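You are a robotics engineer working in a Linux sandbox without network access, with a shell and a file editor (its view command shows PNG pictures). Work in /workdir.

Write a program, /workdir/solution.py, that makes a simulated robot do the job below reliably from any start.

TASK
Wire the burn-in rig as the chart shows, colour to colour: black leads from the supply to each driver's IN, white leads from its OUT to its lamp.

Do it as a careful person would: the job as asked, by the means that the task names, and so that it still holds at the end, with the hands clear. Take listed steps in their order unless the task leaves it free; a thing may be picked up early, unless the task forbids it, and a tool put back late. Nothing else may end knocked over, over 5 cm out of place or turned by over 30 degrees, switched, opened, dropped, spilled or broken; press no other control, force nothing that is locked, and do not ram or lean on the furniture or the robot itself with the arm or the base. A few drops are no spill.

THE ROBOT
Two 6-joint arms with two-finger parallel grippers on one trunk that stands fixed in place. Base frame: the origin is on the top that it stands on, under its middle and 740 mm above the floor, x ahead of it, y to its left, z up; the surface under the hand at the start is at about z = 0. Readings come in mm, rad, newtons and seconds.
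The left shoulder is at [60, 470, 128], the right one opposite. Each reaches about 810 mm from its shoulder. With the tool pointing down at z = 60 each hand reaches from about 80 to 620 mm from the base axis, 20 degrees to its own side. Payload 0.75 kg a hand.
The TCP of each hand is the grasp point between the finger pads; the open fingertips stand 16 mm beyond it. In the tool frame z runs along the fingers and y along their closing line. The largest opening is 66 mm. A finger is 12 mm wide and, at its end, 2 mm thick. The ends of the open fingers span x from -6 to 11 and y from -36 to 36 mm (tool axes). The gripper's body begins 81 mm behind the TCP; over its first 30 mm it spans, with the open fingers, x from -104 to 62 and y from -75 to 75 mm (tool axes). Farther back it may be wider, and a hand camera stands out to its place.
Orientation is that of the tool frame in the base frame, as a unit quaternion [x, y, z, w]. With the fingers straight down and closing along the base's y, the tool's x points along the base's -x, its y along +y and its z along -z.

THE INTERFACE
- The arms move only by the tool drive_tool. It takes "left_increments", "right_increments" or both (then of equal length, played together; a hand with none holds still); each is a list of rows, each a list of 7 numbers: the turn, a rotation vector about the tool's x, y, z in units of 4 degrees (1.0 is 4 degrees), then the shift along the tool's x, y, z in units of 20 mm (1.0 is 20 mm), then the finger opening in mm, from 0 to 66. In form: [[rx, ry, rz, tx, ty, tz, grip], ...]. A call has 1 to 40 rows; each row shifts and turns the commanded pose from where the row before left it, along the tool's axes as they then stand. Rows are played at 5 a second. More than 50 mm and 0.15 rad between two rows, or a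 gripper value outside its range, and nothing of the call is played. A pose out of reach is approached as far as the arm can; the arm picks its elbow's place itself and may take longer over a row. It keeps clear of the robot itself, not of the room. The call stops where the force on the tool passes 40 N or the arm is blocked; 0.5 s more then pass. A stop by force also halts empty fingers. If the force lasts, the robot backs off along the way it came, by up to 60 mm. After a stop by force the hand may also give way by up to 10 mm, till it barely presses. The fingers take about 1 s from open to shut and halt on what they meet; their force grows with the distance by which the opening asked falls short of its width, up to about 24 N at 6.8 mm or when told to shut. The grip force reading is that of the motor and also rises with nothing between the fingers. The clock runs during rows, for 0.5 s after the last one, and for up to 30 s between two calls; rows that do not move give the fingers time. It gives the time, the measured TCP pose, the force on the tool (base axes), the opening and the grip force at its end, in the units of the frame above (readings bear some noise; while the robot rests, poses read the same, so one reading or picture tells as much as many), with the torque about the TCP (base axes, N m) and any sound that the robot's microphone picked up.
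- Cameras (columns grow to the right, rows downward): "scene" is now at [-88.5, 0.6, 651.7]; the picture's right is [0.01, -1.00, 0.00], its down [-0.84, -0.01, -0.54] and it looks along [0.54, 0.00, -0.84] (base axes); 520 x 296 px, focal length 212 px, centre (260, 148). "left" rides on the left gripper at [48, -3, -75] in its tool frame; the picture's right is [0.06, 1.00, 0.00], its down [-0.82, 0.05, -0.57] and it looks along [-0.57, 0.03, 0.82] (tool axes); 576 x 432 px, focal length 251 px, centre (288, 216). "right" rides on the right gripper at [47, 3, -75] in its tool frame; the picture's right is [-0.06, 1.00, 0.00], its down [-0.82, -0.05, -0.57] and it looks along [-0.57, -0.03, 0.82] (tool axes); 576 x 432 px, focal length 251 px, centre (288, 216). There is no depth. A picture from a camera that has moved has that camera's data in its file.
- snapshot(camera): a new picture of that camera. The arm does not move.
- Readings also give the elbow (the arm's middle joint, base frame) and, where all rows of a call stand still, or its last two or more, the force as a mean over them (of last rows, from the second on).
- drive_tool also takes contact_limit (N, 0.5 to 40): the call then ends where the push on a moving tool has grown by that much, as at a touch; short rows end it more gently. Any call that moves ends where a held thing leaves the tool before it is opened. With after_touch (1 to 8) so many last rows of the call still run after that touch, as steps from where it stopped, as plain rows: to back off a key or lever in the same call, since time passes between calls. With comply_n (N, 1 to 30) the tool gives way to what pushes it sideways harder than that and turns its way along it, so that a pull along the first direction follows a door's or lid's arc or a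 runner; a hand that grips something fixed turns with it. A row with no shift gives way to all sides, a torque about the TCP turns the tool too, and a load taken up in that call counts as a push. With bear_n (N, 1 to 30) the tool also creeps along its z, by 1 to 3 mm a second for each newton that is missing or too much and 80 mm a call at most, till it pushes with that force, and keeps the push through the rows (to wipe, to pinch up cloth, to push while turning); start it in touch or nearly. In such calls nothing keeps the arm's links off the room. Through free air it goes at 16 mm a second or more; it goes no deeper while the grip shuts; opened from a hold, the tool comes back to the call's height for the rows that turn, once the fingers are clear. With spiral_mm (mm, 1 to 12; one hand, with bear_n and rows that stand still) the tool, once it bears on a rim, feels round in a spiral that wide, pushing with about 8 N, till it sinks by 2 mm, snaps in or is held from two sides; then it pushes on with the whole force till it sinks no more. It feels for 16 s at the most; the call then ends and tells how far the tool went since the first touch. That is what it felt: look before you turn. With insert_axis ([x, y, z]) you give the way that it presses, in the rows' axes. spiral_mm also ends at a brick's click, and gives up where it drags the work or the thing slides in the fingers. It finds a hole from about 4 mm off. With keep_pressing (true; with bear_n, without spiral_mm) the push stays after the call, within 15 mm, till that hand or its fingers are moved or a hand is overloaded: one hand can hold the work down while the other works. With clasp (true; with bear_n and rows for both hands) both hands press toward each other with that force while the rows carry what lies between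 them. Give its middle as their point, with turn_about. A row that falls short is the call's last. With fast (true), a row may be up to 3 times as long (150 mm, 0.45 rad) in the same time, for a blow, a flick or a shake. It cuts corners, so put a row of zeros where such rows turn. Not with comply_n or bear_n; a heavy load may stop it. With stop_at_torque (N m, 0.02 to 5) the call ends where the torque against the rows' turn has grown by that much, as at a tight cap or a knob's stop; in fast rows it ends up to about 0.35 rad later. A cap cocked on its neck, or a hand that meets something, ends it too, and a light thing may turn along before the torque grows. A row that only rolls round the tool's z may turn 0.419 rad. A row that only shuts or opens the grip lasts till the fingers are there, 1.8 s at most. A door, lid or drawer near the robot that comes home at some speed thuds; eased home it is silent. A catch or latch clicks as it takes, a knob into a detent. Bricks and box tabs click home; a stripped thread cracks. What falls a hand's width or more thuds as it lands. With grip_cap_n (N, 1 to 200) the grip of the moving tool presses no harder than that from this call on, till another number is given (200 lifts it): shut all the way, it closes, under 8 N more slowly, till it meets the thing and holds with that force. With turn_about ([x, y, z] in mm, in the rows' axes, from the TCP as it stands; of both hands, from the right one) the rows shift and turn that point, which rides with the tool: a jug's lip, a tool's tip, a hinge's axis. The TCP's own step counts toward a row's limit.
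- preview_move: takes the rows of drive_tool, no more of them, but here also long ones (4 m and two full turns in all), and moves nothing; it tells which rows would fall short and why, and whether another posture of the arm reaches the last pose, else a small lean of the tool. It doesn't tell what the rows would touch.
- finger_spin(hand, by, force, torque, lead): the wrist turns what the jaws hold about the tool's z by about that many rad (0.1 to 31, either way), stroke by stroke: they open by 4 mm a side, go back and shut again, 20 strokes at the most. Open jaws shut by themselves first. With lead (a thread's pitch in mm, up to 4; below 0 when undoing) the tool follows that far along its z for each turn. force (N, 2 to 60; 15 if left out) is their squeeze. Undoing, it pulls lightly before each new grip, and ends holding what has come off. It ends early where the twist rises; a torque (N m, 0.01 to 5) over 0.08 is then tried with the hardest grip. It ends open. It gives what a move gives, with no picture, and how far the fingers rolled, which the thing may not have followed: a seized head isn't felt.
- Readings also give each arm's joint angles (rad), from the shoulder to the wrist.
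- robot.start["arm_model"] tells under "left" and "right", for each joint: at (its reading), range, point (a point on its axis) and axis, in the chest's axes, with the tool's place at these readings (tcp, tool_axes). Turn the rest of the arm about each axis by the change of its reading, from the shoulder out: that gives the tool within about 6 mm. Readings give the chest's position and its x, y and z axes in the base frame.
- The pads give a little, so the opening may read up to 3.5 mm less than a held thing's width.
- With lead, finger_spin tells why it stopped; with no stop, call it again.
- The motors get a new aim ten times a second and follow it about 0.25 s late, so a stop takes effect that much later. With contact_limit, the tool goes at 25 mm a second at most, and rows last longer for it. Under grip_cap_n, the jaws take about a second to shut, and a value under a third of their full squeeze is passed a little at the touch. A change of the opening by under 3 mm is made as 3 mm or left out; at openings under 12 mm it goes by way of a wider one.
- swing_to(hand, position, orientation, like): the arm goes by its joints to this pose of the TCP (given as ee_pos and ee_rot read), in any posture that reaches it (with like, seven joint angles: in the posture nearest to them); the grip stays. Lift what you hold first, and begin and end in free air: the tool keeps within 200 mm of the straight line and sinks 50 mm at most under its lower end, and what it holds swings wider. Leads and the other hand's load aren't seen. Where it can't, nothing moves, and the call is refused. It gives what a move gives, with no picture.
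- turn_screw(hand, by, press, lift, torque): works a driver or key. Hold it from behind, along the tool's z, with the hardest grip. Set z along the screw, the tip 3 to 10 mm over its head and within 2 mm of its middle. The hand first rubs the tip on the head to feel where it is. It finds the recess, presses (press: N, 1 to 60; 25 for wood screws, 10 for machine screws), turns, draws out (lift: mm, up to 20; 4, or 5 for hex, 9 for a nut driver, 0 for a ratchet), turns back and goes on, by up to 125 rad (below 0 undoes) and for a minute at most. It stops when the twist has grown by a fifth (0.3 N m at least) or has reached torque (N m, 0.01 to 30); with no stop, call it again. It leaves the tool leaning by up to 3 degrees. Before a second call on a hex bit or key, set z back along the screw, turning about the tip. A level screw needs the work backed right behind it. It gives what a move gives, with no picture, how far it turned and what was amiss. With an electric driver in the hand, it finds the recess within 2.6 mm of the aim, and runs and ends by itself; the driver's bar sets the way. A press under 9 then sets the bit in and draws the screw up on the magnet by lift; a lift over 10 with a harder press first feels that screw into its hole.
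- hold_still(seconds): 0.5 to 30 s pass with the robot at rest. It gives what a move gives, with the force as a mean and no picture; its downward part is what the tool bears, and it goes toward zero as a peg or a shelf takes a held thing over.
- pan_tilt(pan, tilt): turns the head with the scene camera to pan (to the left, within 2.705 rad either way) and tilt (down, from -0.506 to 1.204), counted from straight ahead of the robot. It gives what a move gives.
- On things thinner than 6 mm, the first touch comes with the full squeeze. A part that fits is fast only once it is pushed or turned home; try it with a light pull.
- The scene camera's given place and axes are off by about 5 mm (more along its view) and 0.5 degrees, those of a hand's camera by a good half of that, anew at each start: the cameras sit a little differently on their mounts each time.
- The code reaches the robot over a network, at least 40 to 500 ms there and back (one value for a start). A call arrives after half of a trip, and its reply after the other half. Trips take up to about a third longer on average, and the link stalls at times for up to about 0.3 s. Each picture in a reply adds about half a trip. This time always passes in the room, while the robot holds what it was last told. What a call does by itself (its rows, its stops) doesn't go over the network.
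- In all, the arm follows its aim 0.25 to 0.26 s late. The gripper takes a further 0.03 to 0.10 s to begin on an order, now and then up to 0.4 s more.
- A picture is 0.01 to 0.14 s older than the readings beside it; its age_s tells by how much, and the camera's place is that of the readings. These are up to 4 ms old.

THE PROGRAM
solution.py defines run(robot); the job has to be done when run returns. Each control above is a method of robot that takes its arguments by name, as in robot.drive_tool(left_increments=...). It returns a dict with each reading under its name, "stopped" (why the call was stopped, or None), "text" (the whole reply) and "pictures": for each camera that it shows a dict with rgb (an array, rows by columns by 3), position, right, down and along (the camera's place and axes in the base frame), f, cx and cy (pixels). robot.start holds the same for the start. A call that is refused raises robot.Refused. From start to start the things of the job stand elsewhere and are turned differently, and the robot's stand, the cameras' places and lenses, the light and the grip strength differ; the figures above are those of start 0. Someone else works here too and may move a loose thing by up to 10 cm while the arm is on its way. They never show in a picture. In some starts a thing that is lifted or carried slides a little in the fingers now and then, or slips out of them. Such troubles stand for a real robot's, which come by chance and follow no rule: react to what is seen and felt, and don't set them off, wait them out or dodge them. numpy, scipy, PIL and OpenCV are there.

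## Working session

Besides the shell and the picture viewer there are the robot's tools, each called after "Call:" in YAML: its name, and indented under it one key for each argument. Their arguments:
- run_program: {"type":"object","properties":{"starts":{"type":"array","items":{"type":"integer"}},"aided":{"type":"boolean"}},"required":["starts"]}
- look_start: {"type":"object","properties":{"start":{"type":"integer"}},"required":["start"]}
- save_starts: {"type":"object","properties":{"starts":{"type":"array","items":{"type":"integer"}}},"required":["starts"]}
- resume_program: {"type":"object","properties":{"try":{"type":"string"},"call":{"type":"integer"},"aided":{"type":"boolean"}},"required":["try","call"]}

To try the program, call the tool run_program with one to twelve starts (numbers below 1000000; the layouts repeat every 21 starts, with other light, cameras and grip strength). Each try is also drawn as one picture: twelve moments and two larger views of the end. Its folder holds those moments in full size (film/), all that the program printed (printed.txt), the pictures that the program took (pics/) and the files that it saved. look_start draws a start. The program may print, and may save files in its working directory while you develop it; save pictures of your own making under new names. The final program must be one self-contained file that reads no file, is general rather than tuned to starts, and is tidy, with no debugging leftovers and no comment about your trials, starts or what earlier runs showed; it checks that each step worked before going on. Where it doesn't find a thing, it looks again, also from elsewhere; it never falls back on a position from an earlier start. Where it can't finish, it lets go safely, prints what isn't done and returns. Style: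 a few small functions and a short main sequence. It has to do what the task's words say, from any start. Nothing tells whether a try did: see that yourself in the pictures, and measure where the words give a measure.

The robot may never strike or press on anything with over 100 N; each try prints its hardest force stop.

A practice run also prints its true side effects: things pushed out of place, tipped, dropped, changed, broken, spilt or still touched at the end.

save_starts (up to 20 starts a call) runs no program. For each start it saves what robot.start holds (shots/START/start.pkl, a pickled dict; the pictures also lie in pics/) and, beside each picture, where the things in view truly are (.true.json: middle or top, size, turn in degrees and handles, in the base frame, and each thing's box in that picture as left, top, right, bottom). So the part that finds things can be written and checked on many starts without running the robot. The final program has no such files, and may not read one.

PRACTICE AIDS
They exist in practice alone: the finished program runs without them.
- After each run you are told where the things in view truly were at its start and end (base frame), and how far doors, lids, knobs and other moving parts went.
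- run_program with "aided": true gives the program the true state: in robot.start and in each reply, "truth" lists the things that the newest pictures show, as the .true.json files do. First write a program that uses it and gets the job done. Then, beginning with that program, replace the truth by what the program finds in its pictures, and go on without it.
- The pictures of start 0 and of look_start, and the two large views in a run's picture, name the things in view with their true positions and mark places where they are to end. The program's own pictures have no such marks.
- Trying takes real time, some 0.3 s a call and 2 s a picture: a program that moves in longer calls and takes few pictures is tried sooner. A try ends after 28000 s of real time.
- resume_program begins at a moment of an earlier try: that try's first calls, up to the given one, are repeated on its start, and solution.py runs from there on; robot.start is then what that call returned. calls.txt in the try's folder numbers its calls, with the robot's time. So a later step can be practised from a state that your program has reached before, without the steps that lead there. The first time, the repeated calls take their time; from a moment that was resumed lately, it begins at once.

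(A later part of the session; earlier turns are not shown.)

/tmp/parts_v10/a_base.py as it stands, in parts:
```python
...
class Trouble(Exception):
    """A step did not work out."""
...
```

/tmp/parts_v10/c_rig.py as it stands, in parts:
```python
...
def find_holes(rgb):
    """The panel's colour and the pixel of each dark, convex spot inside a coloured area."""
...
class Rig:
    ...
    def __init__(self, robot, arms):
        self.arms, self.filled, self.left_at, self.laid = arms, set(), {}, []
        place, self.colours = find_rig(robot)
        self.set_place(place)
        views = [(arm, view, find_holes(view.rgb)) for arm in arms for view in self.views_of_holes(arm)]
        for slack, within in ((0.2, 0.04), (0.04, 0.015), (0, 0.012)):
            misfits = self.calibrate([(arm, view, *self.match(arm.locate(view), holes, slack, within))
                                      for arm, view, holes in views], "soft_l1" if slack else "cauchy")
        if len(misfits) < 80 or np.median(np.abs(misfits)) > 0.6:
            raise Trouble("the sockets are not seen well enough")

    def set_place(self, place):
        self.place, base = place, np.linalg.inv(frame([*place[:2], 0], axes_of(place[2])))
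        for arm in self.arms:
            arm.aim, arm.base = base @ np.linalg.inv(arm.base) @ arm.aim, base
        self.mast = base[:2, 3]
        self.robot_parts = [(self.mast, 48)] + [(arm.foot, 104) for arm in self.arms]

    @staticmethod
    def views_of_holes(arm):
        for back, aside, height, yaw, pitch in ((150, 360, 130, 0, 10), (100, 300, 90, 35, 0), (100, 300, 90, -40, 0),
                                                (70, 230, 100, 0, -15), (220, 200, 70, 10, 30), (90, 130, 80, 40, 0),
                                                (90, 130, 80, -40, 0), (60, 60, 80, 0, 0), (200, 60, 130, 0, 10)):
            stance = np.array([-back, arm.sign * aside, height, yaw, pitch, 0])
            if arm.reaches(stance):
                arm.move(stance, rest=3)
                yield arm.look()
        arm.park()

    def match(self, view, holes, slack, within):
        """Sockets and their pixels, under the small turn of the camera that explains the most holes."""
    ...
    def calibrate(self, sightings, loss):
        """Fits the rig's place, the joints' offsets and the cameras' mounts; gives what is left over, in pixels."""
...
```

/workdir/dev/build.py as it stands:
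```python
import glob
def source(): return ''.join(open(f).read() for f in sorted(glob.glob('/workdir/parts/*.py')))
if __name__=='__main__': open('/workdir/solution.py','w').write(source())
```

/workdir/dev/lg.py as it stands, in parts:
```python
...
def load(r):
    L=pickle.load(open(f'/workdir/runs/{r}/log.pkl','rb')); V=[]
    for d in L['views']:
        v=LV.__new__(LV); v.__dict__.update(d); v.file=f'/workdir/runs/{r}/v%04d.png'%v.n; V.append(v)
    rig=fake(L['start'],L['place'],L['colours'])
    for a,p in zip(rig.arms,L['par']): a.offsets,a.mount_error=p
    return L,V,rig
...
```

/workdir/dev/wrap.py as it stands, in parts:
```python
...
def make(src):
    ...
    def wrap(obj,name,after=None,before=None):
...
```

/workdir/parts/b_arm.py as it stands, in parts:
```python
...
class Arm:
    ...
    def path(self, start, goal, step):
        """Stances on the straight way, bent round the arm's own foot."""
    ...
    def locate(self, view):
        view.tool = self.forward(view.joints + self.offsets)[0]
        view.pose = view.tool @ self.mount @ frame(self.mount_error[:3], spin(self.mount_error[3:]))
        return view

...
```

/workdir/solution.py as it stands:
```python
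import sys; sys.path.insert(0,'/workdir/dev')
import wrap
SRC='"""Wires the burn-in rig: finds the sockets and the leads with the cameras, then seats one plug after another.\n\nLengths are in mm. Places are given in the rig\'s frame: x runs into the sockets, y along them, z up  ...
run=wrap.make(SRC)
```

Call:
run_program:
  starts: [128,130,205,5003]

```text
start 128: the program ran to its end; ended at 2938 s after 1665 calls; force stops 1, the hardest at 40 N; side effects: none; picture: runs/046_start128/film.png
truly, at the start (base frame, mm): black lead middle [292.0, 149.0, 3.0]; round plug middle [279.0, 303.0, 6.0], turned -4.0 degrees; round plug middle [292.0, -6.0, 6.0], turned 175.0 degrees; black lead middle [377.0, -303.0, 4.0]; round plug middle [335.0, -152.0, 6.0], turned 15.0 degrees; round plug middle [408.0, -456.0, 6.0], turned -174.0 degrees; black lead middle [393.0, 133.0, 3.0]; round plug middle [388.0, 290.0, 6.0], turned 1.0 degrees; round plug middle [395.0, -23.0, 6.0], turned -179.0 degrees; black lead middle [364.0, -239.0, 3.0]; round plug middle [382.0, -84.0, 6.0], turned -4.0 degrees; round plug middle [353.0, -395.0, 6.0], turned 179.0 degrees; white lead middle [282.0, 251.0, 4.0]; flat plug middle [333.0, 428.0, 6.0], turned -11.0 degrees; flat plug middle [250.0, 74.0, 6.0], turned -168.0 degrees; white lead middle [215.0, -359.0, 3.0]
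truly, at the end (base frame, mm): black lead middle [336.0, 64.0, 25.0]; round plug middle [407.0, 157.0, 36.0], turned -9.0 degrees; round plug middle [406.0, -29.0, 36.0], turned -92.0 degrees; black lead middle [327.0, -154.0, 24.0]; round plug middle [407.0, -167.0, 36.0], turned 15.0 degrees; black lead middle [323.0, 48.0, 24.0]; round plug middle [407.0, 67.0, 36.0], turned -91.0 degrees; round plug middle [407.0, 13.0, 36.0], turned -90.0 degrees; black lead middle [338.0, -166.0, 23.0]; round plug middle [407.0, -71.0, 36.0], turned -90.0 degrees; round plug middle [407.0, -257.0, 35.0], turned -90.0 degrees; white lead middle [314.0, 189.0, 18.0]; flat plug middle [406.0, 269.0, 36.0], turned -90.0 degrees; flat plug middle [407.0, 109.0, 36.0], turned -90.0 degrees; white lead middle [330.0, -332.0, 27.0]; flat plug middle [407.0, -209.0, 36.0], turned -90.0 degrees
Looking again: the right hand holds 14.3 mm and not 14
Looking again: the right hand holds 14.3 mm and not 14
Looking again: the right arm did not get there: stopped in row 1 (right hand): the force on the tool passed its limit at 40 N (the readings are from after the stop); the commanded pose is now the measured one
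All eight leads are plugged in.

start 130: the program ran to its end; ended at 2454 s after 1651 calls; force stops 0; side effects: none; picture: runs/046_start130/film.png
truly, at the start (base frame, mm): black lead middle [291.0, 121.0, 3.0]; round plug middle [255.0, 273.0, 6.0], turned 13.0 degrees; round plug middle [325.0, -31.0, 6.0], turned -167.0 degrees; black lead middle [227.0, -232.0, 3.0]; round plug middle [224.0, -76.0, 6.0], turned 0.0 degrees; round plug middle [226.0, -388.0, 6.0], turned -180.0 degrees; black lead middle [310.0, 281.0, 3.0]; round plug middle [307.0, 125.0, 6.0], turned 179.0 degrees; black lead middle [321.0, -276.0, 3.0]; round plug middle [340.0, -121.0, 6.0], turned -7.0 degrees; round plug middle [299.0, -431.0, 6.0], turned 172.0 degrees; white lead middle [185.0, 306.0, 3.0]; flat plug middle [208.0, 490.0, 6.0], turned -7.0 degrees; flat plug middle [159.0, 121.0, 6.0], turned 172.0 degrees; white lead middle [271.0, -338.0, 3.0]; flat plug middle [255.0, -153.0, 6.0], turned 4.0 degrees
truly, at the end (base frame, mm): black lead middle [287.0, 114.0, 26.0]; round plug middle [357.0, 207.0, 36.0], turned -90.0 degrees; round plug middle [357.0, 21.0, 36.0], turned -90.0 degrees; black lead middle [289.0, -115.0, 19.0]; round plug middle [357.0, -21.0, 36.0], turned -89.0 degrees; round plug middle [357.0, -207.0, 36.0], turned -90.0 degrees; black lead middle [274.0, 98.0, 19.0]; round plug middle [357.0, 63.0, 36.0], turned -90.0 degrees; black lead middle [278.0, -80.0, 29.0]; round plug middle [357.0, -63.0, 36.0], turned -90.0 degrees; round plug middle [357.0, -117.0, 36.0], turned -90.0 degrees; white lead middle [265.0, 319.0, 20.0]; flat plug middle [357.0, 403.0, 36.0], turned -90.0 degrees; white lead middle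 [283.0, -281.0, 16.0]; flat plug middle [357.0, -159.0, 36.0], turned -90.0 degrees; flat plug middle [357.0, -403.0, 35.0], turned -91.0 degrees
All eight leads are plugged in.

start 205: the program ran to its end; ended at 2383 s after 1719 calls; force stops 0; side effects: none; picture: runs/046_start205/film.png
truly, at the start (base frame, mm): black lead middle [336.0, 196.0, 4.0]; round plug middle [284.0, 343.0, 6.0], turned 11.0 degrees; round plug middle [400.0, 54.0, 6.0], turned -157.0 degrees; black lead middle [371.0, -181.0, 3.0]; round plug middle [386.0, -25.0, 6.0], turned -5.0 degrees; round plug middle [366.0, -336.0, 8.0], turned -172.0 degrees; black lead middle [360.0, 169.0, 3.0]; round plug middle [367.0, 319.0, 6.0], turned 15.0 degrees; round plug middle [341.0, 18.0, 6.0], turned -172.0 degrees; black lead middle [338.0, -294.0, 3.0]; round plug middle [365.0, -141.0, 6.0], turned -13.0 degrees; round plug middle [336.0, -450.0, 7.0], turned -174.0 degrees; white lead middle [146.0, 198.0, 3.0]; flat plug middle [188.0, 375.0, 6.0], turned -2.0 degrees; flat plug middle [106.0, 21.0, 6.0], turned -175.0 degrees; white lead middle [258.0, -217.0, 3.0]
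truly, at the end (base frame, mm): black lead middle [337.0, 64.0, 26.0]; round plug middle [406.0, 157.0, 36.0], turned -90.0 degrees; round plug middle [407.0, -29.0, 36.0], turned -90.0 degrees; black lead middle [323.0, -140.0, 22.0]; round plug middle [407.0, -113.0, 36.0], turned -90.0 degrees; round plug middle [407.0, -167.0, 36.0], turned -90.0 degrees; black lead middle [324.0, 48.0, 19.0]; round plug middle [407.0, 67.0, 36.0], turned -90.0 degrees; round plug middle [407.0, 13.0, 36.0], turned -90.0 degrees; black lead middle [338.0, -164.0, 23.0]; round plug middle [407.0, -71.0, 36.0], turned -90.0 degrees; round plug middle [407.0, -257.0, 36.0], turned -90.0 degrees; white lead middle [314.0, 189.0, 21.0]; flat plug middle [407.0, 269.0, 36.0], turned -90.0 degrees; flat plug middle [407.0, 109.0, 36.0], turned -90.0 degrees; white lead middle [308.0, -334.0, 20.0]
All eight leads are plugged in.

start 5003: the program ran to its end; ended at 1889 s after 1287 calls; force stops 0; side effects: none; picture: runs/046_start5003/film.png
truly, at the start (base frame, mm): black lead middle [370.0, 287.0, 3.0]; round plug middle [374.0, 443.0, 6.0], turned -2.0 degrees; round plug middle [362.0, 131.0, 6.0], turned 178.0 degrees; black lead middle [280.0, -199.0, 4.0]; round plug middle [275.0, -43.0, 6.0], turned 3.0 degrees; round plug middle [280.0, -355.0, 6.0], turned -178.0 degrees; black lead middle [385.0, 143.0, 3.0]; round plug middle [389.0, 299.0, 6.0], turned -2.0 degrees; round plug middle [377.0, -13.0, 6.0], turned 178.0 degrees; black lead middle [357.0, -115.0, 3.0]; round plug middle [315.0, 35.0, 6.0], turned 15.0 degrees; round plug middle [397.0, -266.0, 6.0], turned -165.0 degrees; white lead middle [160.0, 255.0, 3.0]; flat plug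 middle [183.0, 439.0, 6.0], turned -8.0 degrees; flat plug middle [134.0, 71.0, 6.0], turned 172.0 degrees; white lead middle [124.0, -98.0, 3.0]
truly, at the end (base frame, mm): black lead middle [341.0, 166.0, 17.0]; round plug middle [407.0, 257.0, 36.0], turned -90.0 degrees; round plug middle [407.0, 71.0, 36.0], turned -91.0 degrees; black lead middle [323.0, -37.0, 23.0]; round plug middle [407.0, -13.0, 36.0], turned -90.0 degrees; round plug middle [407.0, -67.0, 36.0], turned -89.0 degrees; black lead middle [332.0, 136.0, 21.0]; round plug middle [407.0, 113.0, 36.0], turned -90.0 degrees; round plug middle [407.0, 167.0, 36.0], turned -90.0 degrees; black lead middle [338.0, -64.0, 24.0]; round plug middle [407.0, 29.0, 36.0], turned -89.0 degrees; round plug middle [407.0, -157.0, 36.0], turned -90.0 degrees; white lead middle [314.0, 376.0, 18.0]; flat plug middle [407.0, 453.0, 36.0], turned -90.0 degrees; flat plug middle [407.0, 299.0, 36.0], turned -90.0 degrees; white lead middle [308.0, -235.0, 18.0]
All eight leads are plugged in.
```

View /workdir/runs/046_start128/film.png

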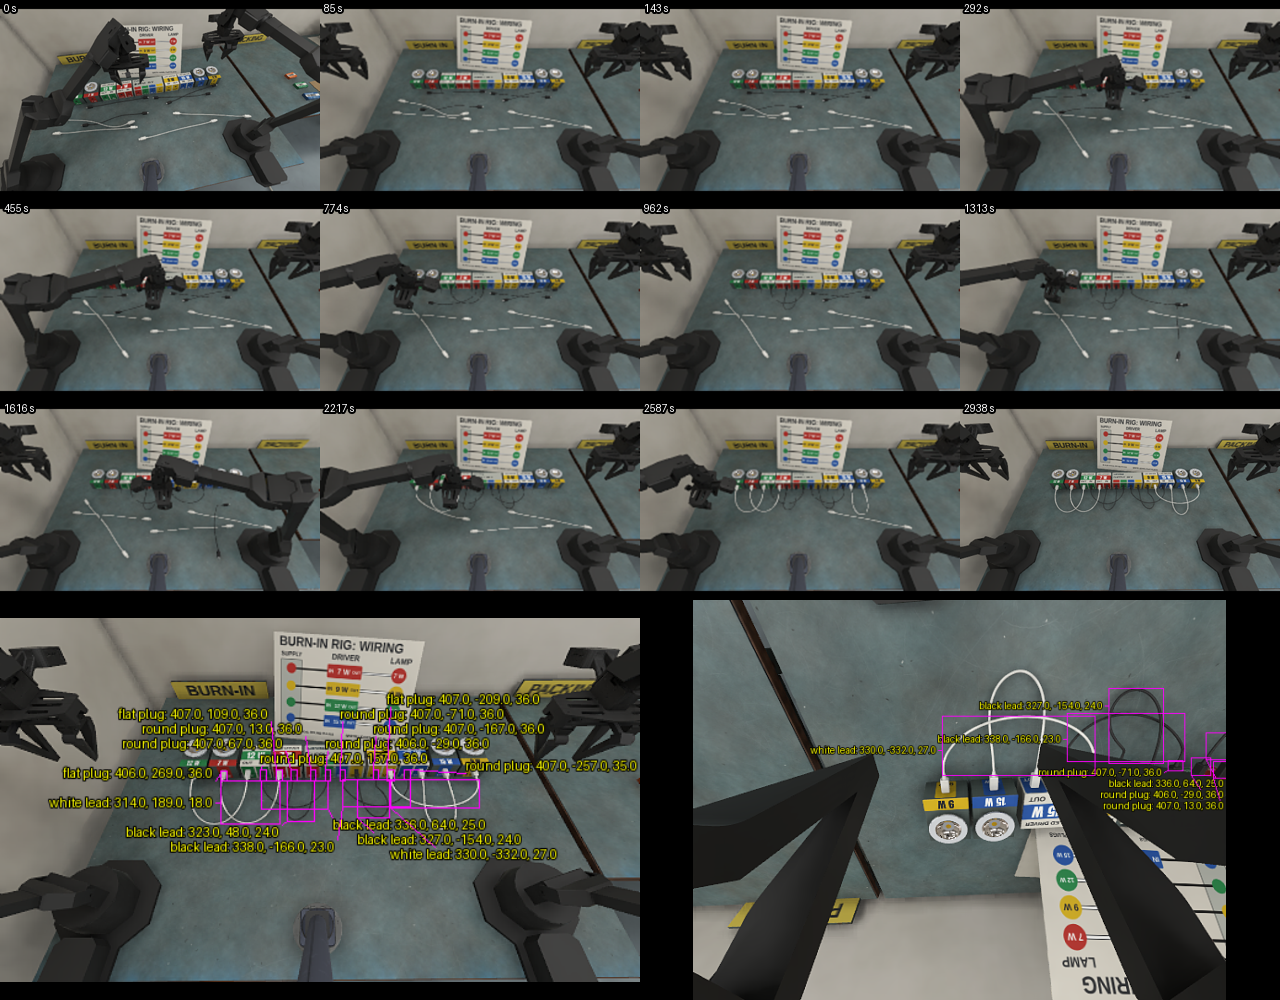

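```bash
cd /workdir; ls runs | tail -20; ls runs/046_start128 runs/046_start128/film; python3 dev/s.py 046; grep -n -B12 -A12 "did not get there" runs/046_start128/detail.txt | cut -c1-220
```

```text
040_start112
040_start115
040_start116
040_start117
040_start119
040_start120
040_start121
040_start122
040_start124
040_start136
041_start126
041_start128
041_start130
041_start137
041_start143
041_start157
046_start128
046_start130
046_start205
046_start5003
runs/046_start128:
bench01.png
bench02.png
bench03.png
bench04.png
bench05.png
bench06.png
bench07.png
bench08.png
bench09.png
bench10.png
bench11.png
bench12.png
bench13.png
bench14.png
bench15.png
bench16.png
bench17.png
bench18.png
bench19.png
bench20.png
bench21.png
bench22.png
bench23.png
calls.txt
detail.txt
film
film.png
fine.txt
log.pkl
pics
printed.txt
solution.py
v0000.png
v0001.png
v0002.png
v0003.png
v0004.png
v0005.png
v0006.png
v0007.png
v0008.png
v0009.png
v0010.png
v0011.png
v0012.png
v0013.png
v0014.png
v0015.png
v0016.png
v0017.png
v0018.png
v0019.png
v0020.png
v0021.png
v0022.png
v0023.png
v0024.png
v0025.png
v0026.png
v0027.png
v0028.png
v0029.png
v0030.png
v0031.png
v0032.png
v0033.png
v0034.png
v0035.png
v0036.png
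v0037.png
v0038.png
v0039.png
v0040.png
v0041.png
v0042.png
v0043.png
v0044.png
v0045.png
v0046.png
v0047.png
v0048.png
v0049.png
v0050.png
v0051.png
v0052.png
v0053.png
v0054.png
v0055.png
v0056.png
v0057.png
v0058.png
v0059.png
v0060.png
v0061.png
v0062.png
v0063.png
v0064.png
v0065.png
v0066.png
v0067.png
v0068.png
v0069.png
v0070.png
v0071.png
v0072.png
v0073.png
v0074.png
v0075.png
v0076.png
v0077.png
v0078.png
v0079.png
v0080.png
v0081.png
v0082.png
v0083.png
v0084.png
v0085.png
v0086.png
v0087.png
v0088.png
v0089.png
v0090.png
v0091.png
v0092.png
v0093.png
v0094.png
v0095.png
v0096.png
v0097.png
v0098.png
v0099.png
v0100.png
v0101.png
v0102.png
v0103.png
v0104.png
v0105.png
v0106.png
v0107.png
v0108.png
v0109.png
v0110.png
v0111.png
v0112.png
v0113.png
v0114.png
v0115.png
v0116.png
v0117.png
v0118.png
v0119.png
v0120.png
v0121.png
v0122.png
v0123.png
v0124.png
v0125.png
v0126.png
v0127.png
v0128.png
v0129.png
v0130.png
v0131.png
v0132.png
v0133.png
v0134.png
v0135.png
v0136.png
v0137.png
v0138.png
v0139.png
v0140.png
v0141.png
v0142.png
v0143.png
v0144.png
v0145.png
v0146.png
v0147.png
v0148.png
v0149.png
v0150.png
v0151.png
v0152.png
v0153.png
v0154.png
v0155.png
v0156.png
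v0157.png
v0158.png
v0159.png
v0160.png
v0161.png
v0162.png
v0163.png
v0164.png
v0165.png
v0166.png
v0167.png
v0168.png
v0169.png
v0170.png
v0171.png
v0172.png
v0173.png
v0174.png
v0175.png
v0176.png
v0177.png
v0178.png
v0179.png
v0180.png
v0181.png
v0182.png
v0183.png
v0184.png
v0185.png
v0186.png
v0187.png
v0188.png
v0189.png
v0190.png
v0191.png
v0192.png
v0193.png
v0194.png
v0195.png
v0196.png
v0197.png
v0198.png
v0199.png
v0200.png
v0201.png
v0202.png
v0203.png
v0204.png
v0205.png
v0206.png
v0207.png
v0208.png
v0209.png
v0210.png
v0211.png
v0212.png
v0213.png
v0214.png
v0215.png
v0216.png
v0217.png
v0218.png
v0219.png
v0220.png
v0221.png
v0222.png
v0223.png
v0224.png
v0225.png
v0226.png
v0227.png
v0228.png
v0229.png
v0230.png
v0231.png
v0232.png
v0233.png
v0234.png
v0235.png
v0236.png
v0237.png
v0238.png
v0239.png
v0240.png
v0241.png
v0242.png
v0243.png
v0244.png
v0245.png
v0246.png
v0247.png
v0248.png
v0249.png
v0250.png
v0251.png
v0252.png
v0253.png
v0254.png
v0255.png
v0256.png
v0257.png
v0258.png
v0259.png
v0260.png
v0261.png
v0262.png
v0263.png
v0264.png
v0265.png
v0266.png
v0267.png
v0268.png
v0269.png
v0270.png
v0271.png
v0272.png
v0273.png
v0274.png
v0275.png
v0276.png
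v0277.png
v0278.png
v0279.png
v0280.png
v0281.png
v0282.png
v0283.png
v0284.png
v0285.png
v0286.png
v0287.png
v0288.png
v0289.png
v0290.png
v0291.png
v0292.png
v0293.png
v0294.png
v0295.png
v0296.png
v0297.png
v0298.png
v0299.png
v0300.png
v0301.png
v0302.png
v0303.png
v0304.png
v0305.png
v0306.png
v0307.png
v0308.png
v0309.png
v0310.png
v0311.png
v0312.png
v0313.png
v0314.png
v0315.png
v0316.png
v0317.png
v0318.png
v0319.png
v0320.png
v0321.png
v0322.png
v0323.png
v0324.png
v0325.png
v0326.png
v0327.png
v0328.png
v0329.png
v0330.png
v0331.png
v0332.png
v0333.png
v0334.png
v0335.png
v0336.png
v0337.png
v0338.png
v0339.png
v0340.png
v0341.png
v0342.png
v0343.png
v0344.png
v0345.png
v0346.png
v0347.png
v0348.png
v0349.png
v0350.png
v0351.png
v0352.png
v0353.png
v0354.png
v0355.png
v0356.png
v0357.png
v0358.png
v0359.png
v0360.png
v0361.png
v0362.png
v0363.png
v0364.png
v0365.png
v0366.png
v0367.png
v0368.png
v0369.png
v0370.png
v0371.png
v0372.png
v0373.png
v0374.png
v0375.png
v0376.png
v0377.png
v0378.png
v0379.png
v0380.png
v0381.png
v0382.png
v0383.png
v0384.png
v0385.png
v0386.png
v0387.png
v0388.png
v0389.png
v0390.png
v0391.png
v0392.png
v0393.png
v0394.png
v0395.png
v0396.png
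v0397.png
v0398.png
v0399.png
v0400.png
v0401.png
v0402.png
v0403.png
v0404.png
v0405.png
v0406.png
v0407.png
v0408.png
v0409.png
v0410.png
v0411.png
v0412.png
v0413.png
v0414.png
v0415.png
v0416.png
v0417.png
v0418.png
v0419.png
v0420.png
v0421.png
v0422.png
v0423.png
v0424.png
v0425.png
v0426.png
v0427.png
v0428.png
v0429.png
v0430.png
v0431.png
v0432.png
v0433.png
v0434.png
v0435.png
v0436.png
v0437.png
v0438.png
v0439.png
v0440.png
v0441.png
v0442.png
v0443.png
v0444.png
v0445.png
v0446.png
v0447.png
v0448.png
v0449.png
v0450.png

runs/046_start128/film:
00_0s.png
01_85s.png
02_143s.png
03_292s.png
04_455s.png
05_774s.png
06_962s.png
07_1313s.png
08_1616s.png
09_2217s.png
10_2587s.png
11_2938s.png
046_start128 c23 f15  p p B B B B p B B! B! p! B B B W W W W W W p W W 
      9:the right hand holds 14.3 mm and not 14; 10:the right hand holds 14.3 mm and not 14; 11:the right arm did not get there: stopped in row 1 (right hand): the force o; 23:inspected 16; end real 1513 cpu 157
046_start130 c27 f15  p B B B B p p p B B B B W W p p p W W p W s s W W p W 
      27:inspected 16; end real 1402 cpu 168
046_start205 c24 f15  p p p B B p B B B B p p B B W W W W p W W p W W 
      24:inspected 16; end real 1392 cpu 171
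046_start5003 c20 f15  p p p B B B B B B B B W W W W W W p W W 
      20:inspected 16; end real 1092 cpu 136
129-   held 14.3 off [-0.6 -0.5 -0.5  0.2  0.2  0. ]
130-  TROUBLE in check_hold : the right hand holds 14.3 mm and not 14
131-== cycle 11 filled 5 t 1321.4 call 760 real 681
132-  leads black 3 [-21]
133-  leads white 8 []
134-   height [-170.3  379.8] [-200.9  112.2  263.7] -1.7
135-   height [-170.3  379.8] [-373.5  200.9  222. ] 1.7
136-  pile black [-381.1 -216.6] on white [-251.4 -488.8]
137-  pile black [-381.1 -216.6] on white [-268.7   68.6]
138-  pile white [-373.5  200.9] on white [-200.9  112.2]
139-  job r black plug [-113.1 -276.5   91.5] lean 0.0 -> shift [ -73.4 -278.5   81.5    0. ]
140-   close [ 0.8 -2.2 -2.2] crowding 0.11
141:  TROUBLE in drive : the right arm did not get there: stopped in row 1 (right hand): the force on the tool passed its limit at 40 N (the readings are from after the stop); the commanded pose is now the measured one
142-== cycle 12 filled 5 t 1418.6 call 813 real 729
143-  leads black 3 [-21]
144-  leads white 8 []
145-   height [-171.2  377.7] [-200.1  112.5  264.7] -2.1
146-   height [-171.2  377.7] [-372.8  201.1  222.4] 1.3
147-  pile black [-384.5 -216. ] on white [-162.7 -127.8]
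148-  pile black [-384.5 -216. ] on white [-268.1   68.8]
149-  pile white [-372.8  201.1] on white [-200.1  112.5]
150-  job r black plug [-107.1 -275.6  -84. ] lean 0.0 -> -207 [ -75 -207    0    0]
151-   close [-1.6 -2.4 -6. ] crowding 0.06
152-   held 12.7 off [ 0.4 -0.1 -1.4 -0.1 -0.1 -0.3]
153-   in hand [-2.  -0.  12.1] -> [-1.5 -0.6 11.5] pitch 1 gap 12.7 hole [ 0.  -0.  -0.2]
```

```bash
cd /workdir && sed -n 95,142p runs/046_start128/detail.txt | cut -c1-200; sed -n 795,815p runs/046_start128/calls.txt | cut -c1-250
```

```text
  leads white 8 []
   height [-170.8  377.6] [-200.1  112.3  264.7] -1.9
   height [-170.8  377.6] [-372.8  200.9  222.6] 1.5
  pile black [-388.7 -219.7] on white [-243.4 -302.3]
  pile black [-388.7 -219.7] on white [-163.  -128.6]
  pile white [-372.8  200.9] on white [-200.1  112.3]
  job r black plug [-36.5 -33.2  80. ] lean -11.0 -> -21 [-75 -21   0   0]
   close [-1.5 -0.9  4.5] crowding 0.00
   held 13.0 off [ 0.6  0.9  0.1 -0.3  0.  -0. ]
   in hand [-1.1 -0.  11.5] -> [-2.3 -0.6 10.6] pitch 1 gap 13.0 hole [ 0.  -0.  -0.5]
   felt 4.9
   press True 9.8 [3.6, 3.4, -0.2]
== cycle 9 filled 5 t 1086.4 call 654 real 567
  leads black 3 [-21]
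  leads white 8 []
   height [-170.5  378.5] [-161.2  482.5   83.2] -2.2
   height [-170.5  378.5] [-372.8  201.   222.5] 0.8
  pile black [-389.  -219.6] on white [-268.1   68.7]
  pile black [-389.  -219.6] on white [-162.9 -128.6]
  pile white [-372.8  201. ] on white [-161.2  482.5]
  job r black plug [-118.9 -283.5  -95.4] lean 0.0 -> -207 [ -75 -207    0    0]
   close [-0.5 -0.4 -1.5] crowding 0.11
   held 13.2 off [ 0.8  0.3  1.3 -0.2 -0.3  0.3]
  TROUBLE in check_hold : the right hand holds 14.3 mm and not 14
== cycle 10 filled 5 t 1218.0 call 708 real 629
  leads black 3 [-21]
  leads white 8 []
   height [-171.2  379.9] [-200.5  112.1  264.1] -2.5
   height [-171.2  379.9] [-94.7 450.7  39.6] 0.6
  pile black [-119.1 -319. ] on white [-268.4   68.4]
  pile black [-119.1 -319. ] on white [-163.  -127.4]
  pile white [-94.7 450.7] on white [-200.5  112.1]
  job r black plug [-113.8 -274.9   72.2] lean 0.0 -> -207 [ -75 -207    0    0]
   close [-0.3 -3.8 16.5] crowding 0.15
   held 14.3 off [-0.6 -0.5 -0.5  0.2  0.2  0. ]
  TROUBLE in check_hold : the right hand holds 14.3 mm and not 14
== cycle 11 filled 5 t 1321.4 call 760 real 681
  leads black 3 [-21]
  leads white 8 []
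   height [-170.3  379.8] [-200.9  112.2  263.7] -1.7
   height [-170.3  379.8] [-373.5  200.9  222. ] 1.7
  pile black [-381.1 -216.6] on white [-251.4 -488.8]
  pile black [-381.1 -216.6] on white [-268.7   68.6]
  pile white [-373.5  200.9] on white [-200.9  112.2]
  job r black plug [-113.1 -276.5   91.5] lean 0.0 -> shift [ -73.4 -278.5   81.5    0. ]
   close [ 0.8 -2.2 -2.2] crowding 0.11
  TROUBLE in drive : the right arm did not get there: stopped in row 1 (right hand): the force on the tool passed its limit at 40 N (the readings are from after the stop); the commanded pose is now th
== cycle 12 filled 5 t 1418.6 call 813 real 729
795 1411.4 s preview_move
796 1411.8 s preview_move
797 1414.1 s drive_tool
798 1414.5 s snapshot
799 1418.6 s drive_tool
800 1420.4 s preview_move
801 1420.9 s preview_move
802 1421.3 s preview_move
803 1425.6 s drive_tool
804 1426.1 s snapshot
805 1427.8 s drive_tool
806 1429.7 s drive_tool
807 1432.0 s drive_tool
808 1433.3 s drive_tool
809 1435.2 s drive_tool
810 1437.3 s drive_tool
811 1439.4 s drive_tool
812 1443.2 s drive_tool
813 1444.4 s swing_to
814 1450.4 s drive_tool
815 1450.8 s snapshot
```

```bash
cd /workdir && cat dev/wrap.py | head -150
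```

```text
"""Runs the parts with logging."""
import sys,pickle,time,traceback,types
sys.path.insert(0,'/workdir/dev')
import numpy as np,cv2
def make(src):
    G={'__name__':'sol'}; exec(src,G)
    np.set_printoptions(precision=1,suppress=True,linewidth=220)
    OUT=open('detail.txt','w'); FINE=open('fine.txt','w'); LOG=dict(views=[],cycles=[]); S=types.SimpleNamespace(rig=None,ends=[],n=0,calls=0)
    def say(*a): print(*a,file=OUT,flush=True); print(*a,file=FINE,flush=True)
    def caller():
        f=sys._getframe(2)
        while f.f_code.co_name in('drive','order','aims','ease','follow','move','settle','fingers','push','w','look','<genexpr>','<listcomp>'): f=f.f_back
        return f.f_code.co_name
    def wrap(obj,name,after=None,before=None):
        get=(lambda:obj[name]) if isinstance(obj,dict) else (lambda:getattr(obj,name))
        try: f=get()
        except (KeyError,AttributeError): return
        def w(*a,**k):
            if before: before(*a,**k)
            try: r=f(*a,**k)
            except G['Trouble'] as t:
                if not getattr(t,'told',0): t.told=1; say('  TROUBLE in',name,':',t)
                raise
            if after: after(r,*a,**k)
            return r
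        obj.__setitem__(name,w) if isinstance(obj,dict) else setattr(obj,name,w)
    Arm=G['Arm']
    def looked(v,arm):
        v.tag=caller(); v.n=len(LOG['views']); v.cycle=S.n; v.side=arm.side; v.truth=S.truth; d=dict(v.__dict__); cv2.imwrite('v%04d.png'%v.n,d.pop('rgb')[:,:,::-1]); LOG['views'].append(d)
    wrap(Arm,'look',looked)
    def took(r,arm,reply):
        if hasattr(arm,'mount'):
            t=caller()
            print('    ',reply['time'],t,arm.side[0],arm.stance,arm.gap,reply[arm.side+'_wrist_force'],reply.get('heard',''),reply['stopped'] or '',file=FINE,flush=True)
            if 'short' in reply['text']: say('  SHORT',reply['text'][:300])
            if reply.get('heard') and 'snap' not in str(reply.get('heard')): say('  heard',reply['heard'],t)
    wrap(Arm,'take',took); wrap(Arm,'drive'); wrap(Arm,'gets_through',lambda r,arm,*g:r or say('  no way',arm.side[0],g[min(1,len(g)-1)],g[-1])); wrap(Arm,'move')
    def draw(b,ends,job):
        lay=G['lay']; im=np.dstack([110+140*b.shows[G['WHITE']]-110*b.shows[G['BLACK']]]*3)*(0.6+0.4*b.seen[...,None]); im=im.astype('uint8').copy()
        P=[[-13,-7],[13,-7],[22,0],[13,7],[-13,7]]
        for e in ends:
            cv2.polylines(im,[b.pixels(e.course).astype('int32')],False,(0,0,255) if e.socket is None else (0,255,255))
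            cv2.polylines(im,[b.pixels(lay(e.plug,P)).astype('int32')],True,(0,255,0))
        for u,l,_ in S.piles: cv2.polylines(im,[b.pixels(l.course).astype('int32')],False,(255,80,0),2)
        for s in S.rig.filled: cv2.circle(im,b.pixels(G['SOCKETS'][s]-[5,0,0]).astype(int).tolist(),5,(0,200,0),-1)
        if job:
            cv2.circle(im,b.pixels(job.leaves).astype(int).tolist(),6,(0,128,255),-1)
            cv2.polylines(im,[b.pixels(np.array(job.route)[:,:2]).astype('int32')],False,(255,255,0) if job.socket is not None else (255,0,255),2); cv2.circle(im,b.pixels(job.spot).astype(int).tolist(),10,(255,255,0),1)
        im=im[::-1,::-1].copy(); cv2.putText(im,str(S.n),(10,40),0,1.3,(0,255,255),3); cv2.imwrite('bench%02d.png'%S.n,im)
    def begin(rig,*a,**k): S.rig=rig; S.n+=1; S.ends=[]; S.piles=[]; LOG['cycles'].append(dict(n=S.n,filled=set(rig.filled))); say('== cycle',S.n,'filled',len(rig.filled),'t',rig.arms[0].reply['time'],'call',S.calls,'real %d'%(time.time()-S.t0))
    def swept(b,rig,**k): S.bench=b; draw(b,[],None)
    wrap(G,'sweep',swept,begin)
    def leads(r,b,kind,*a): S.ends+=r; say('  leads',kind.name,len(r),[G['SOCKET_Y'][e.socket] for e in r if e.socket is not None]); draw(b,S.ends,None)
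    wrap(G['Bench'],'leads',leads)
    def job(rig,j,*a): say('  job',j.arm.side[0],j.end.kind.name,'plug' if j.grip is G['BY_PLUG'] else 'cable',j.spot,'lean',j.route[0][5],'->',G['SOCKET_Y'][j.socket] if j.socket is not None else 'shift',j.route[-1][[0,1,3,5]]); draw(S.bench,S.ends,j)
    wrap(G,'height_near',lambda r,p,e,*a:say('   height',p,e.plug,'%.1f'%r))
    fp=G['find_piles']
    def piles(*a):
        S.piles=list(fp(*a))
        for u,l,_ in S.piles: say('  pile',u.kind.name,u.plug[:2],'on',l.kind.name,l.plug[:2])
        draw(S.bench,S.ends,None); return S.piles
    G['find_piles']=piles
    wrap(G,'look_closely',lambda r,rig,j,*a:say('   close',r[0]-j.spot,'crowding %.2f'%r[1]),job)
    wrap(G,'take_hold',lambda r,arm,g,*a,**k:say('   held',arm.gap,'off',arm.stance-g))
    wrap(G,'roll_over',lambda r,rig,j,*a:say('   rolled',r,j.arm.stance,j.arm.gap)); wrap(G,'check_hold'); wrap(G,'seat'); wrap(G,'advance'); wrap(G,'do')
    
    wrap(G,'inspect',lambda r,rig:say('   inspected',len(rig.filled))); wrap(G,'stand_clear')
    I=G['Insertion']
    wrap(I,'line_up',lambda r,i,v:say('   in hand',S.held[:3,3],'->',i.held[:3,3],'pitch %.0f'%i.at(0)[4],'gap',i.arm.gap,'hole',i.hole-G['SOCKETS'][i.socket]),lambda i,r:setattr(S,'held',i.held))
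    wrap(I,'feel',lambda r,i:say('   felt %.1f'%i.depth))
    wrap(I,'press',lambda r,i:say('   press',r,'%.1f'%i.depth,i.arm.reply[i.arm.side+'_wrist_force']))
    wrap(I,'learn_from_miss',lambda r,i,v:say('   learnt',i.held))
    def run(robot):
        S.t0=time.time(); S.truth=None
        class R:
            start=robot.start; Refused=robot.Refused
            def __getattr__(s,n):
                def f(**k):
                    S.calls+=1; r=getattr(robot,n)(**k)
                    if n=='snapshot': S.truth=r.get('truth')
                    return r
                return f
        try: G['run'](R())
        finally:
            if S.rig: LOG.update(place=S.rig.place,colours=S.rig.colours,start=robot.start,par=[(a.offsets,a.mount_error) for a in S.rig.arms])
            pickle.dump(LOG,open('log.pkl','wb')); say('end real %d cpu %d'%(time.time()-S.t0,time.process_time()))
    return run
```

```bash
cd /workdir && awk '$1>1420 && $1<1450' runs/046_start128/fine.txt | cut -c1-200; python3 - <<'E'
import pickle,cv2,numpy as np
L=pickle.load(open('runs/046_start128/log.pkl','rb'))
vs=[v for v in L['views'] if v['tag']=='look_closely' and v['cycle'] in (9,10,11,12)]
print([(v['n'],v['cycle']) for v in vs])
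ims=[cv2.imread('runs/046_start128/v%04d.png'%v['n']) for v in vs][:4]
cv2.imwrite('dev/m0.png',np.vstack([np.hstack(ims[:2]),np.hstack(ims[2:4])]))
E
```

```text
     1425.6 look_closely r [-112.9 -277.4   99.1   91.8   -0.3   -0. ] 65.9 [0.7, 0.2, 4.6]  
     1427.8 take_hold r [-112.2 -281.1   89.2   89.1    0.2   -0. ] 24.3 [1.3, 1.5, 3.9]  
     1429.7 take_hold r [-112.  -280.9   36.9   89.    -0.3   -0.3] 24.3 [1.3, 0.6, 4.1]  
     1432.0 take_hold r [-112.4 -281.1   19.3   89.1    0.2   -0.3] 24.3 [2.1, 0.7, 4.0]  
     1433.3 take_hold r [-112.6 -281.2   19.    89.1    0.2   -0.1] 24.3 [2.1, 1.1, -3.1]  
     1435.2 take_hold r [-112.1 -281.    19.    89.2    0.2   -0.4] 14.3 [-1.8, 0.0, -0.8]  stopped in row 1 (right hand): the force on the tool passed its limit at 40 N (the readings are from after t
     1437.3 stand_clear r [-111.3 -280.6   19.1   89.1    0.3   -0.7] 24.3 [1.6, 1.0, -0.6]  
     1439.4 stand_clear r [-112.4 -281.4  105.1   88.9    0.1   -0.8] 24.3 [0.0, -1.3, -6.6]  
     1443.2 park r [-181.  -369.6  300.2   -0.1    0.8    0.3] 65.9 [0.9, 0.3, -5.1]  
     1444.4 anchor r [-180.8 -369.9  300.6   -0.2    0.8    0.3] 65.9 [1.0, 0.4, 2.8]  
[(190, 9), (207, 10), (224, 11), (241, 12)]
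```

View /workdir/dev/m0.png

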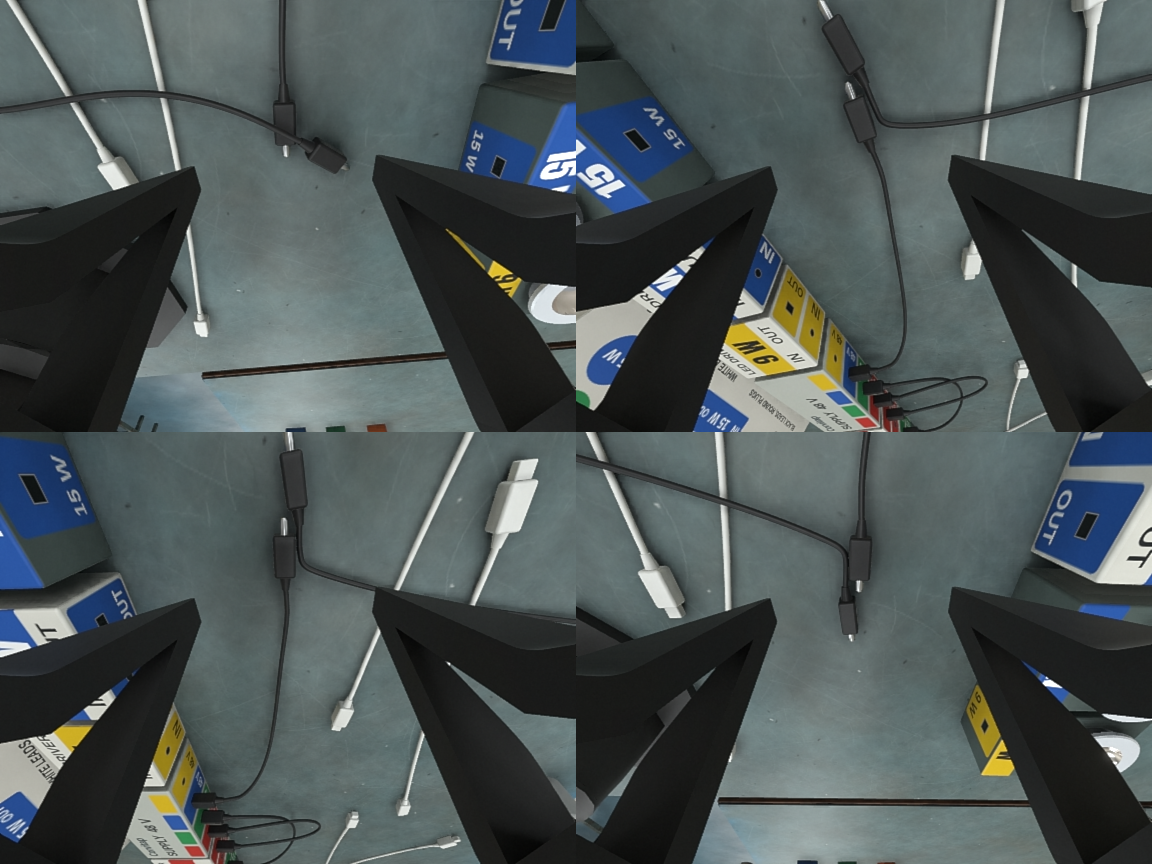

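```bash
cd /workdir && cat > dev/x5.py <<'E'
import sys,glob,pickle,types; sys.path.insert(0,'dev')
import numpy as np,cv2,build
G={'__name__':'s'}; exec(build.source(),G)
for d in sorted(sum([glob.glob('runs/%s_start*'%r) for r in sys.argv[1:]],[])):
    try: L=pickle.load(open(d+'/log.pkl','rb'))
    except Exception: continue
    if 'start' not in L: continue
    robot=types.SimpleNamespace(start=L['start'])
    arms=[G['Arm'](robot,s) for s in('left','right')]
    rig=G['Rig'].__new__(G['Rig']); rig.arms=arms; rig.colours=L['colours']; rig.set_place(L['place'])
    for a,(o,m) in zip(arms,L['par']): a.offsets,a.mount_error=o,m
    S=[]
    for v in L['views']:
        if v['cycle']==0:
            w=G['View'].__new__(G['View']); w.__dict__.update(v); w.rgb=cv2.imread(d+'/v%04d.png'%v['n'])[:,:,::-1].copy()
            a=arms[v['side']=='right']
            S.append((a,w,*rig.match(a.locate(w),G['find_holes'](w.rgb),0,0.012)))
    m=rig.calibrate(S,'cauchy')
    print(d[5:],len(S),len(m),[sum(len(s[2]) for s in S if s[0] is a) for a in arms],'%.2f'%np.median(abs(m)),np.round(L['place'],1))
E
python3 dev/x5.py 039 040 041 046
```

```text
039_start42 18 124 [31, 31] 0.12 [4.197e+02 4.900e+01 1.000e-01]
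039_start64 18 120 [30, 30] 0.10 [4.224e+02 4.960e+01 2.000e-01]
039_start66 18 118 [31, 29] 0.22 [414.8  51.8   0.5]
039_start68 18 128 [31, 33] 0.18 [ 4.164e+02  5.040e+01 -4.000e-01]
039_start69 18 134 [34, 33] 0.14 [ 4.211e+02 -4.710e+01  4.000e-01]
039_start71 18 126 [32, 31] 0.15 [4.25e+02 5.21e+01 1.00e-01]
039_start72 18 122 [32, 29] 0.20 [415.   46.2  -0.5]
039_start76 18 124 [32, 30] 0.14 [ 4.225e+02  4.840e+01 -4.000e-01]
039_start79 18 140 [34, 36] 0.13 [ 4.145e+02 -5.010e+01 -1.000e-01]
039_start81 18 128 [32, 32] 0.15 [ 4.222e+02  4.940e+01 -1.000e-01]
039_start84 18 122 [34, 28] 0.08 [420.1  48.2   0. ]
039_start94 18 130 [32, 33] 0.13 [422.1  46.6  -0.8]
040_start107 18 136 [35, 33] 0.13 [ 4.245e+02 -4.770e+01  3.000e-01]
040_start109 18 128 [32, 32] 0.12 [374.2   1.9   0. ]
040_start112 18 132 [34, 32] 0.11 [ 4.272e+02 -4.950e+01 -1.000e-01]
040_start115 18 128 [32, 32] 0.18 [421.3  46.4  -0.7]
040_start116 18 114 [30, 27] 0.10 [ 4.187e+02 -4.980e+01 -3.000e-01]
040_start117 18 126 [33, 30] 0.15 [4.145e+02 4.940e+01 2.000e-01]
040_start119 18 146 [34, 39] 0.15 [425.9 -45.3   0.7]
040_start120 18 118 [30, 29] 0.11 [ 4.197e+02  4.940e+01 -1.000e-01]
040_start121 18 124 [34, 29] 0.12 [ 4.144e+02 -5.000e+01 -2.000e-01]
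040_start122 18 122 [33, 28] 0.12 [ 4.195e+02 -5.250e+01 -4.000e-01]
040_start124 18 118 [32, 28] 0.10 [4.229e+02 5.240e+01 3.000e-01]
040_start136 18 136 [34, 34] 0.12 [421.3  46.4  -0.7]
041_start126 18 124 [33, 31] 0.11 [4.192e+02 4.900e+01 1.000e-01]
041_start137 18 126 [33, 30] 0.09 [ 4.202e+02 -5.080e+01 -3.000e-01]
041_start143 18 126 [32, 31] 0.10 [ 4.206e+02 -5.190e+01 -4.000e-01]
041_start157 18 138 [36, 33] 0.16 [420.9  48.   -0.7]
046_start128 18 142 [35, 36] 0.12 [ 4.252e+02 -4.860e+01  2.000e-01]
046_start130 18 134 [33, 34] 0.13 [3.721e+02 3.000e+00 1.000e-01]
046_start205 18 118 [30, 30] 0.15 [ 4.163e+02 -5.120e+01 -2.000e-01]
046_start5003 18 118 [31, 28] 0.23 [ 4.163e+02  4.930e+01 -2.000e-01]
```

```bash
cd /workdir && cp -r parts /tmp/parts_v11 && python3 - <<'E'
import sys; sys.path.insert(0,'dev')
from ed import sub
f='parts/c_rig.py'
def rep(a,b):
    s=open(f).read(); assert s.count(a)==1,a; open(f,'w').write(s.replace(a,b))
rep('''        views = [(arm, view, find_holes(view.rgb)) for arm in arms for view in self.views_of_holes(arm)]
        for slack, within in ((0.2, 0.04), (0.04, 0.015), (0, 0.012)):
            misfits = self.calibrate([(arm, view, *self.match(arm.locate(view), holes, slack, within))
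                                      for arm, view, holes in views], "soft_l1" if slack else "cauchy")
        if len(misfits) < 80 or np.median(np.abs(misfits)) > 0.6:
            raise Trouble("the sockets are not seen well enough")
''','''        self.survey()

    def survey(self):
        """Fits the rig and the arms to the holes that the hands' cameras see; if need be with views from higher up."""
        views = []
        for up in (0, 25):
            views += [(arm, view, find_holes(view.rgb)) for arm in self.arms for view in self.views_of_holes(arm, up)]
            for slack, within in ((0.2, 0.04), (0.04, 0.015), (0, 0.012)):
                misfits = self.calibrate([(arm, view, *self.match(arm.locate(view), holes, slack, within))
                                          for arm, view, holes in views], "soft_l1" if slack else "cauchy")
            if len(misfits) >= 80 and np.median(np.abs(misfits)) <= 0.6:
                return
        raise Trouble("the sockets are not seen well enough")
''')
rep('def views_of_holes(arm):','def views_of_holes(arm, up):')
rep('arm.sign * aside, height, yaw, pitch, 0])','arm.sign * aside, height + up, yaw, pitch, 0])')
E
awk 'length>120' parts/*.py
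python3 - <<'E'
import sys; sys.path.insert(0,'/workdir/dev')
import build
src=build.source().replace("len(misfits) >= 80 and","print(len(misfits), np.median(np.abs(misfits)), self.place) or up and len(misfits) >= 80 and").replace("len(rig.filled) < 16 and idle < 45","len(rig.filled) < 1 and idle < 45")
open('/workdir/solution.py','w').write("import sys; sys.path.insert(0,'/workdir/dev')\nimport wrap\nSRC=%r\nrun=wrap.make(SRC)\n"%src)
E
```

```text
(no output)
```

Call:
run_program:
  starts: [128,130]
  aided: true

```text
start 128: the program ran to its end; ended at 520 s after 285 calls; force stops 0; side effects: none; picture: runs/047_start128/film.png
truly, at the start (base frame, mm): black lead middle [292.0, 149.0, 3.0]; round plug middle [279.0, 303.0, 6.0], turned -4.0 degrees; round plug middle [292.0, -6.0, 6.0], turned 175.0 degrees; black lead middle [377.0, -303.0, 4.0]; round plug middle [335.0, -152.0, 6.0], turned 15.0 degrees; round plug middle [408.0, -456.0, 6.0], turned -174.0 degrees; black lead middle [393.0, 133.0, 3.0]; round plug middle [388.0, 290.0, 6.0], turned 1.0 degrees; round plug middle [395.0, -23.0, 6.0], turned -179.0 degrees; black lead middle [364.0, -239.0, 3.0]; round plug middle [382.0, -84.0, 6.0], turned -4.0 degrees; round plug middle [353.0, -395.0, 6.0], turned 179.0 degrees; white lead middle [282.0, 251.0, 4.0]; flat plug middle [333.0, 428.0, 6.0], turned -11.0 degrees; flat plug middle [250.0, 74.0, 6.0], turned -168.0 degrees; white lead middle [215.0, -359.0, 3.0]
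truly, at the end (base frame, mm): black lead middle [311.0, 72.0, 18.0]; round plug middle [260.0, 217.0, 7.0], turned -33.0 degrees; round plug middle [406.0, -29.0, 36.0], turned -90.0 degrees; black lead middle [377.0, -303.0, 4.0]; round plug middle [335.0, -152.0, 6.0], turned 15.0 degrees; round plug middle [408.0, -456.0, 6.0], turned -174.0 degrees; black lead middle [376.0, 356.0, 3.0]; round plug middle [371.0, 512.0, 6.0], turned 4.0 degrees; round plug middle [376.0, 200.0, 6.0], turned -177.0 degrees; black lead middle [364.0, -239.0, 3.0]; round plug middle [382.0, -84.0, 6.0], turned -4.0 degrees; round plug middle [353.0, -395.0, 6.0], turned 179.0 degrees; white lead middle [190.0, 273.0, 4.0]; flat plug middle [322.0, 403.0, 6.0], turned -43.0 degrees; flat plug middle [50.0, 151.0, 6.0], turned 132.0 degrees; white lead middle [215.0, -359.0, 3.0]
130 0.09465865373599058 [425.1 -48.2   0.3]
266 0.12634471237024059 [424.7 -48.2   0.3]
Not done: no plug is in the green lamp's socket for the white lead, the red lamp's socket for the white lead, the green driver's socket for the white lead, the green driver's socket for the black lead, the red driver's socket for the white lead, the red driver's socket for the black lead, the red supply's socket for the black lead, the blue supply's socket for the black lead, the yellow supply's socket for the black lead, the yellow driver's socket for the black lead, the yellow driver's socket for the white lead, the blue driver's socket for the black lead, the blue driver's socket for the white lead, the blue lamp's socket for the white lead, the yellow lamp's socket for the white lead

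start 130: the program ran to its end; ended at 305 s after 196 calls; force stops 0; side effects: none; picture: runs/047_start130/film.png
truly, at the start (base frame, mm): black lead middle [291.0, 121.0, 3.0]; round plug middle [255.0, 273.0, 6.0], turned 13.0 degrees; round plug middle [325.0, -31.0, 6.0], turned -167.0 degrees; black lead middle [227.0, -232.0, 3.0]; round plug middle [224.0, -76.0, 6.0], turned 0.0 degrees; round plug middle [226.0, -388.0, 6.0], turned -180.0 degrees; black lead middle [310.0, 281.0, 3.0]; round plug middle [307.0, 125.0, 6.0], turned 179.0 degrees; black lead middle [321.0, -276.0, 3.0]; round plug middle [340.0, -121.0, 6.0], turned -7.0 degrees; round plug middle [299.0, -431.0, 6.0], turned 172.0 degrees; white lead middle [185.0, 306.0, 3.0]; flat plug middle [208.0, 490.0, 6.0], turned -7.0 degrees; flat plug middle [159.0, 121.0, 6.0], turned 172.0 degrees; white lead middle [271.0, -338.0, 3.0]; flat plug middle [255.0, -153.0, 6.0], turned 4.0 degrees
truly, at the end (base frame, mm): black lead middle [211.0, 138.0, 3.0]; round plug middle [257.0, 274.0, 6.0], turned 10.0 degrees; round plug middle [164.0, 4.0, 6.0], turned -169.0 degrees; black lead middle [227.0, -232.0, 3.0]; round plug middle [224.0, -76.0, 6.0], turned 0.0 degrees; round plug middle [226.0, -388.0, 6.0], turned -180.0 degrees; black lead middle [284.0, 169.0, 13.0]; round plug middle [284.0, 320.0, 6.0], turned -14.0 degrees; round plug middle [357.0, 63.0, 36.0], turned -91.0 degrees; black lead middle [321.0, -276.0, 3.0]; round plug middle [340.0, -121.0, 6.0], turned -7.0 degrees; round plug middle [299.0, -431.0, 6.0], turned 172.0 degrees; white lead middle [185.0, 306.0, 3.0]; flat plug middle [208.0, 490.0, 6.0], turned -7.0 degrees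; flat plug middle [159.0, 121.0, 6.0], turned 172.0 degrees; white lead middle [271.0, -338.0, 3.0]
138 0.12653376572878017 [371.9   2.8   0.1]
258 0.126190103540182 [372.1   3.2   0.1]
Not done: no plug is in the green lamp's socket for the white lead, the red lamp's socket for the white lead, the green driver's socket for the white lead, the green driver's socket for the black lead, the red driver's socket for the white lead, the red driver's socket for the black lead, the green supply's socket for the black lead, the blue supply's socket for the black lead, the yellow supply's socket for the black lead, the yellow driver's socket for the black lead, the yellow driver's socket for the white lead, the blue driver's socket for the black lead, the blue driver's socket for the white lead, the blue lamp's socket for the white lead, the yellow lamp's socket for the white lead
```

```bash
cd /workdir && python3 dev/build.py && python3 -c "
import ast;src=open('solution.py').read();ast.parse(src);print(src.count('\n'))" && grep -n "open(\|import \|truth\|/workdir" solution.py && md5sum solution.py && cp solution.py /tmp/solution_v12.py && cp -r parts /tmp/parts_v12
```

```text
1286
6:from collections import namedtuple
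7:from contextlib import suppress
8:from itertools import combinations, product
10:import cv2
11:import numpy as np
12:from scipy.optimize import least_squares
13:from scipy.spatial.transform import Rotation
5a52e4aca95284ba48cca52bdbbb0f9c  solution.py
```

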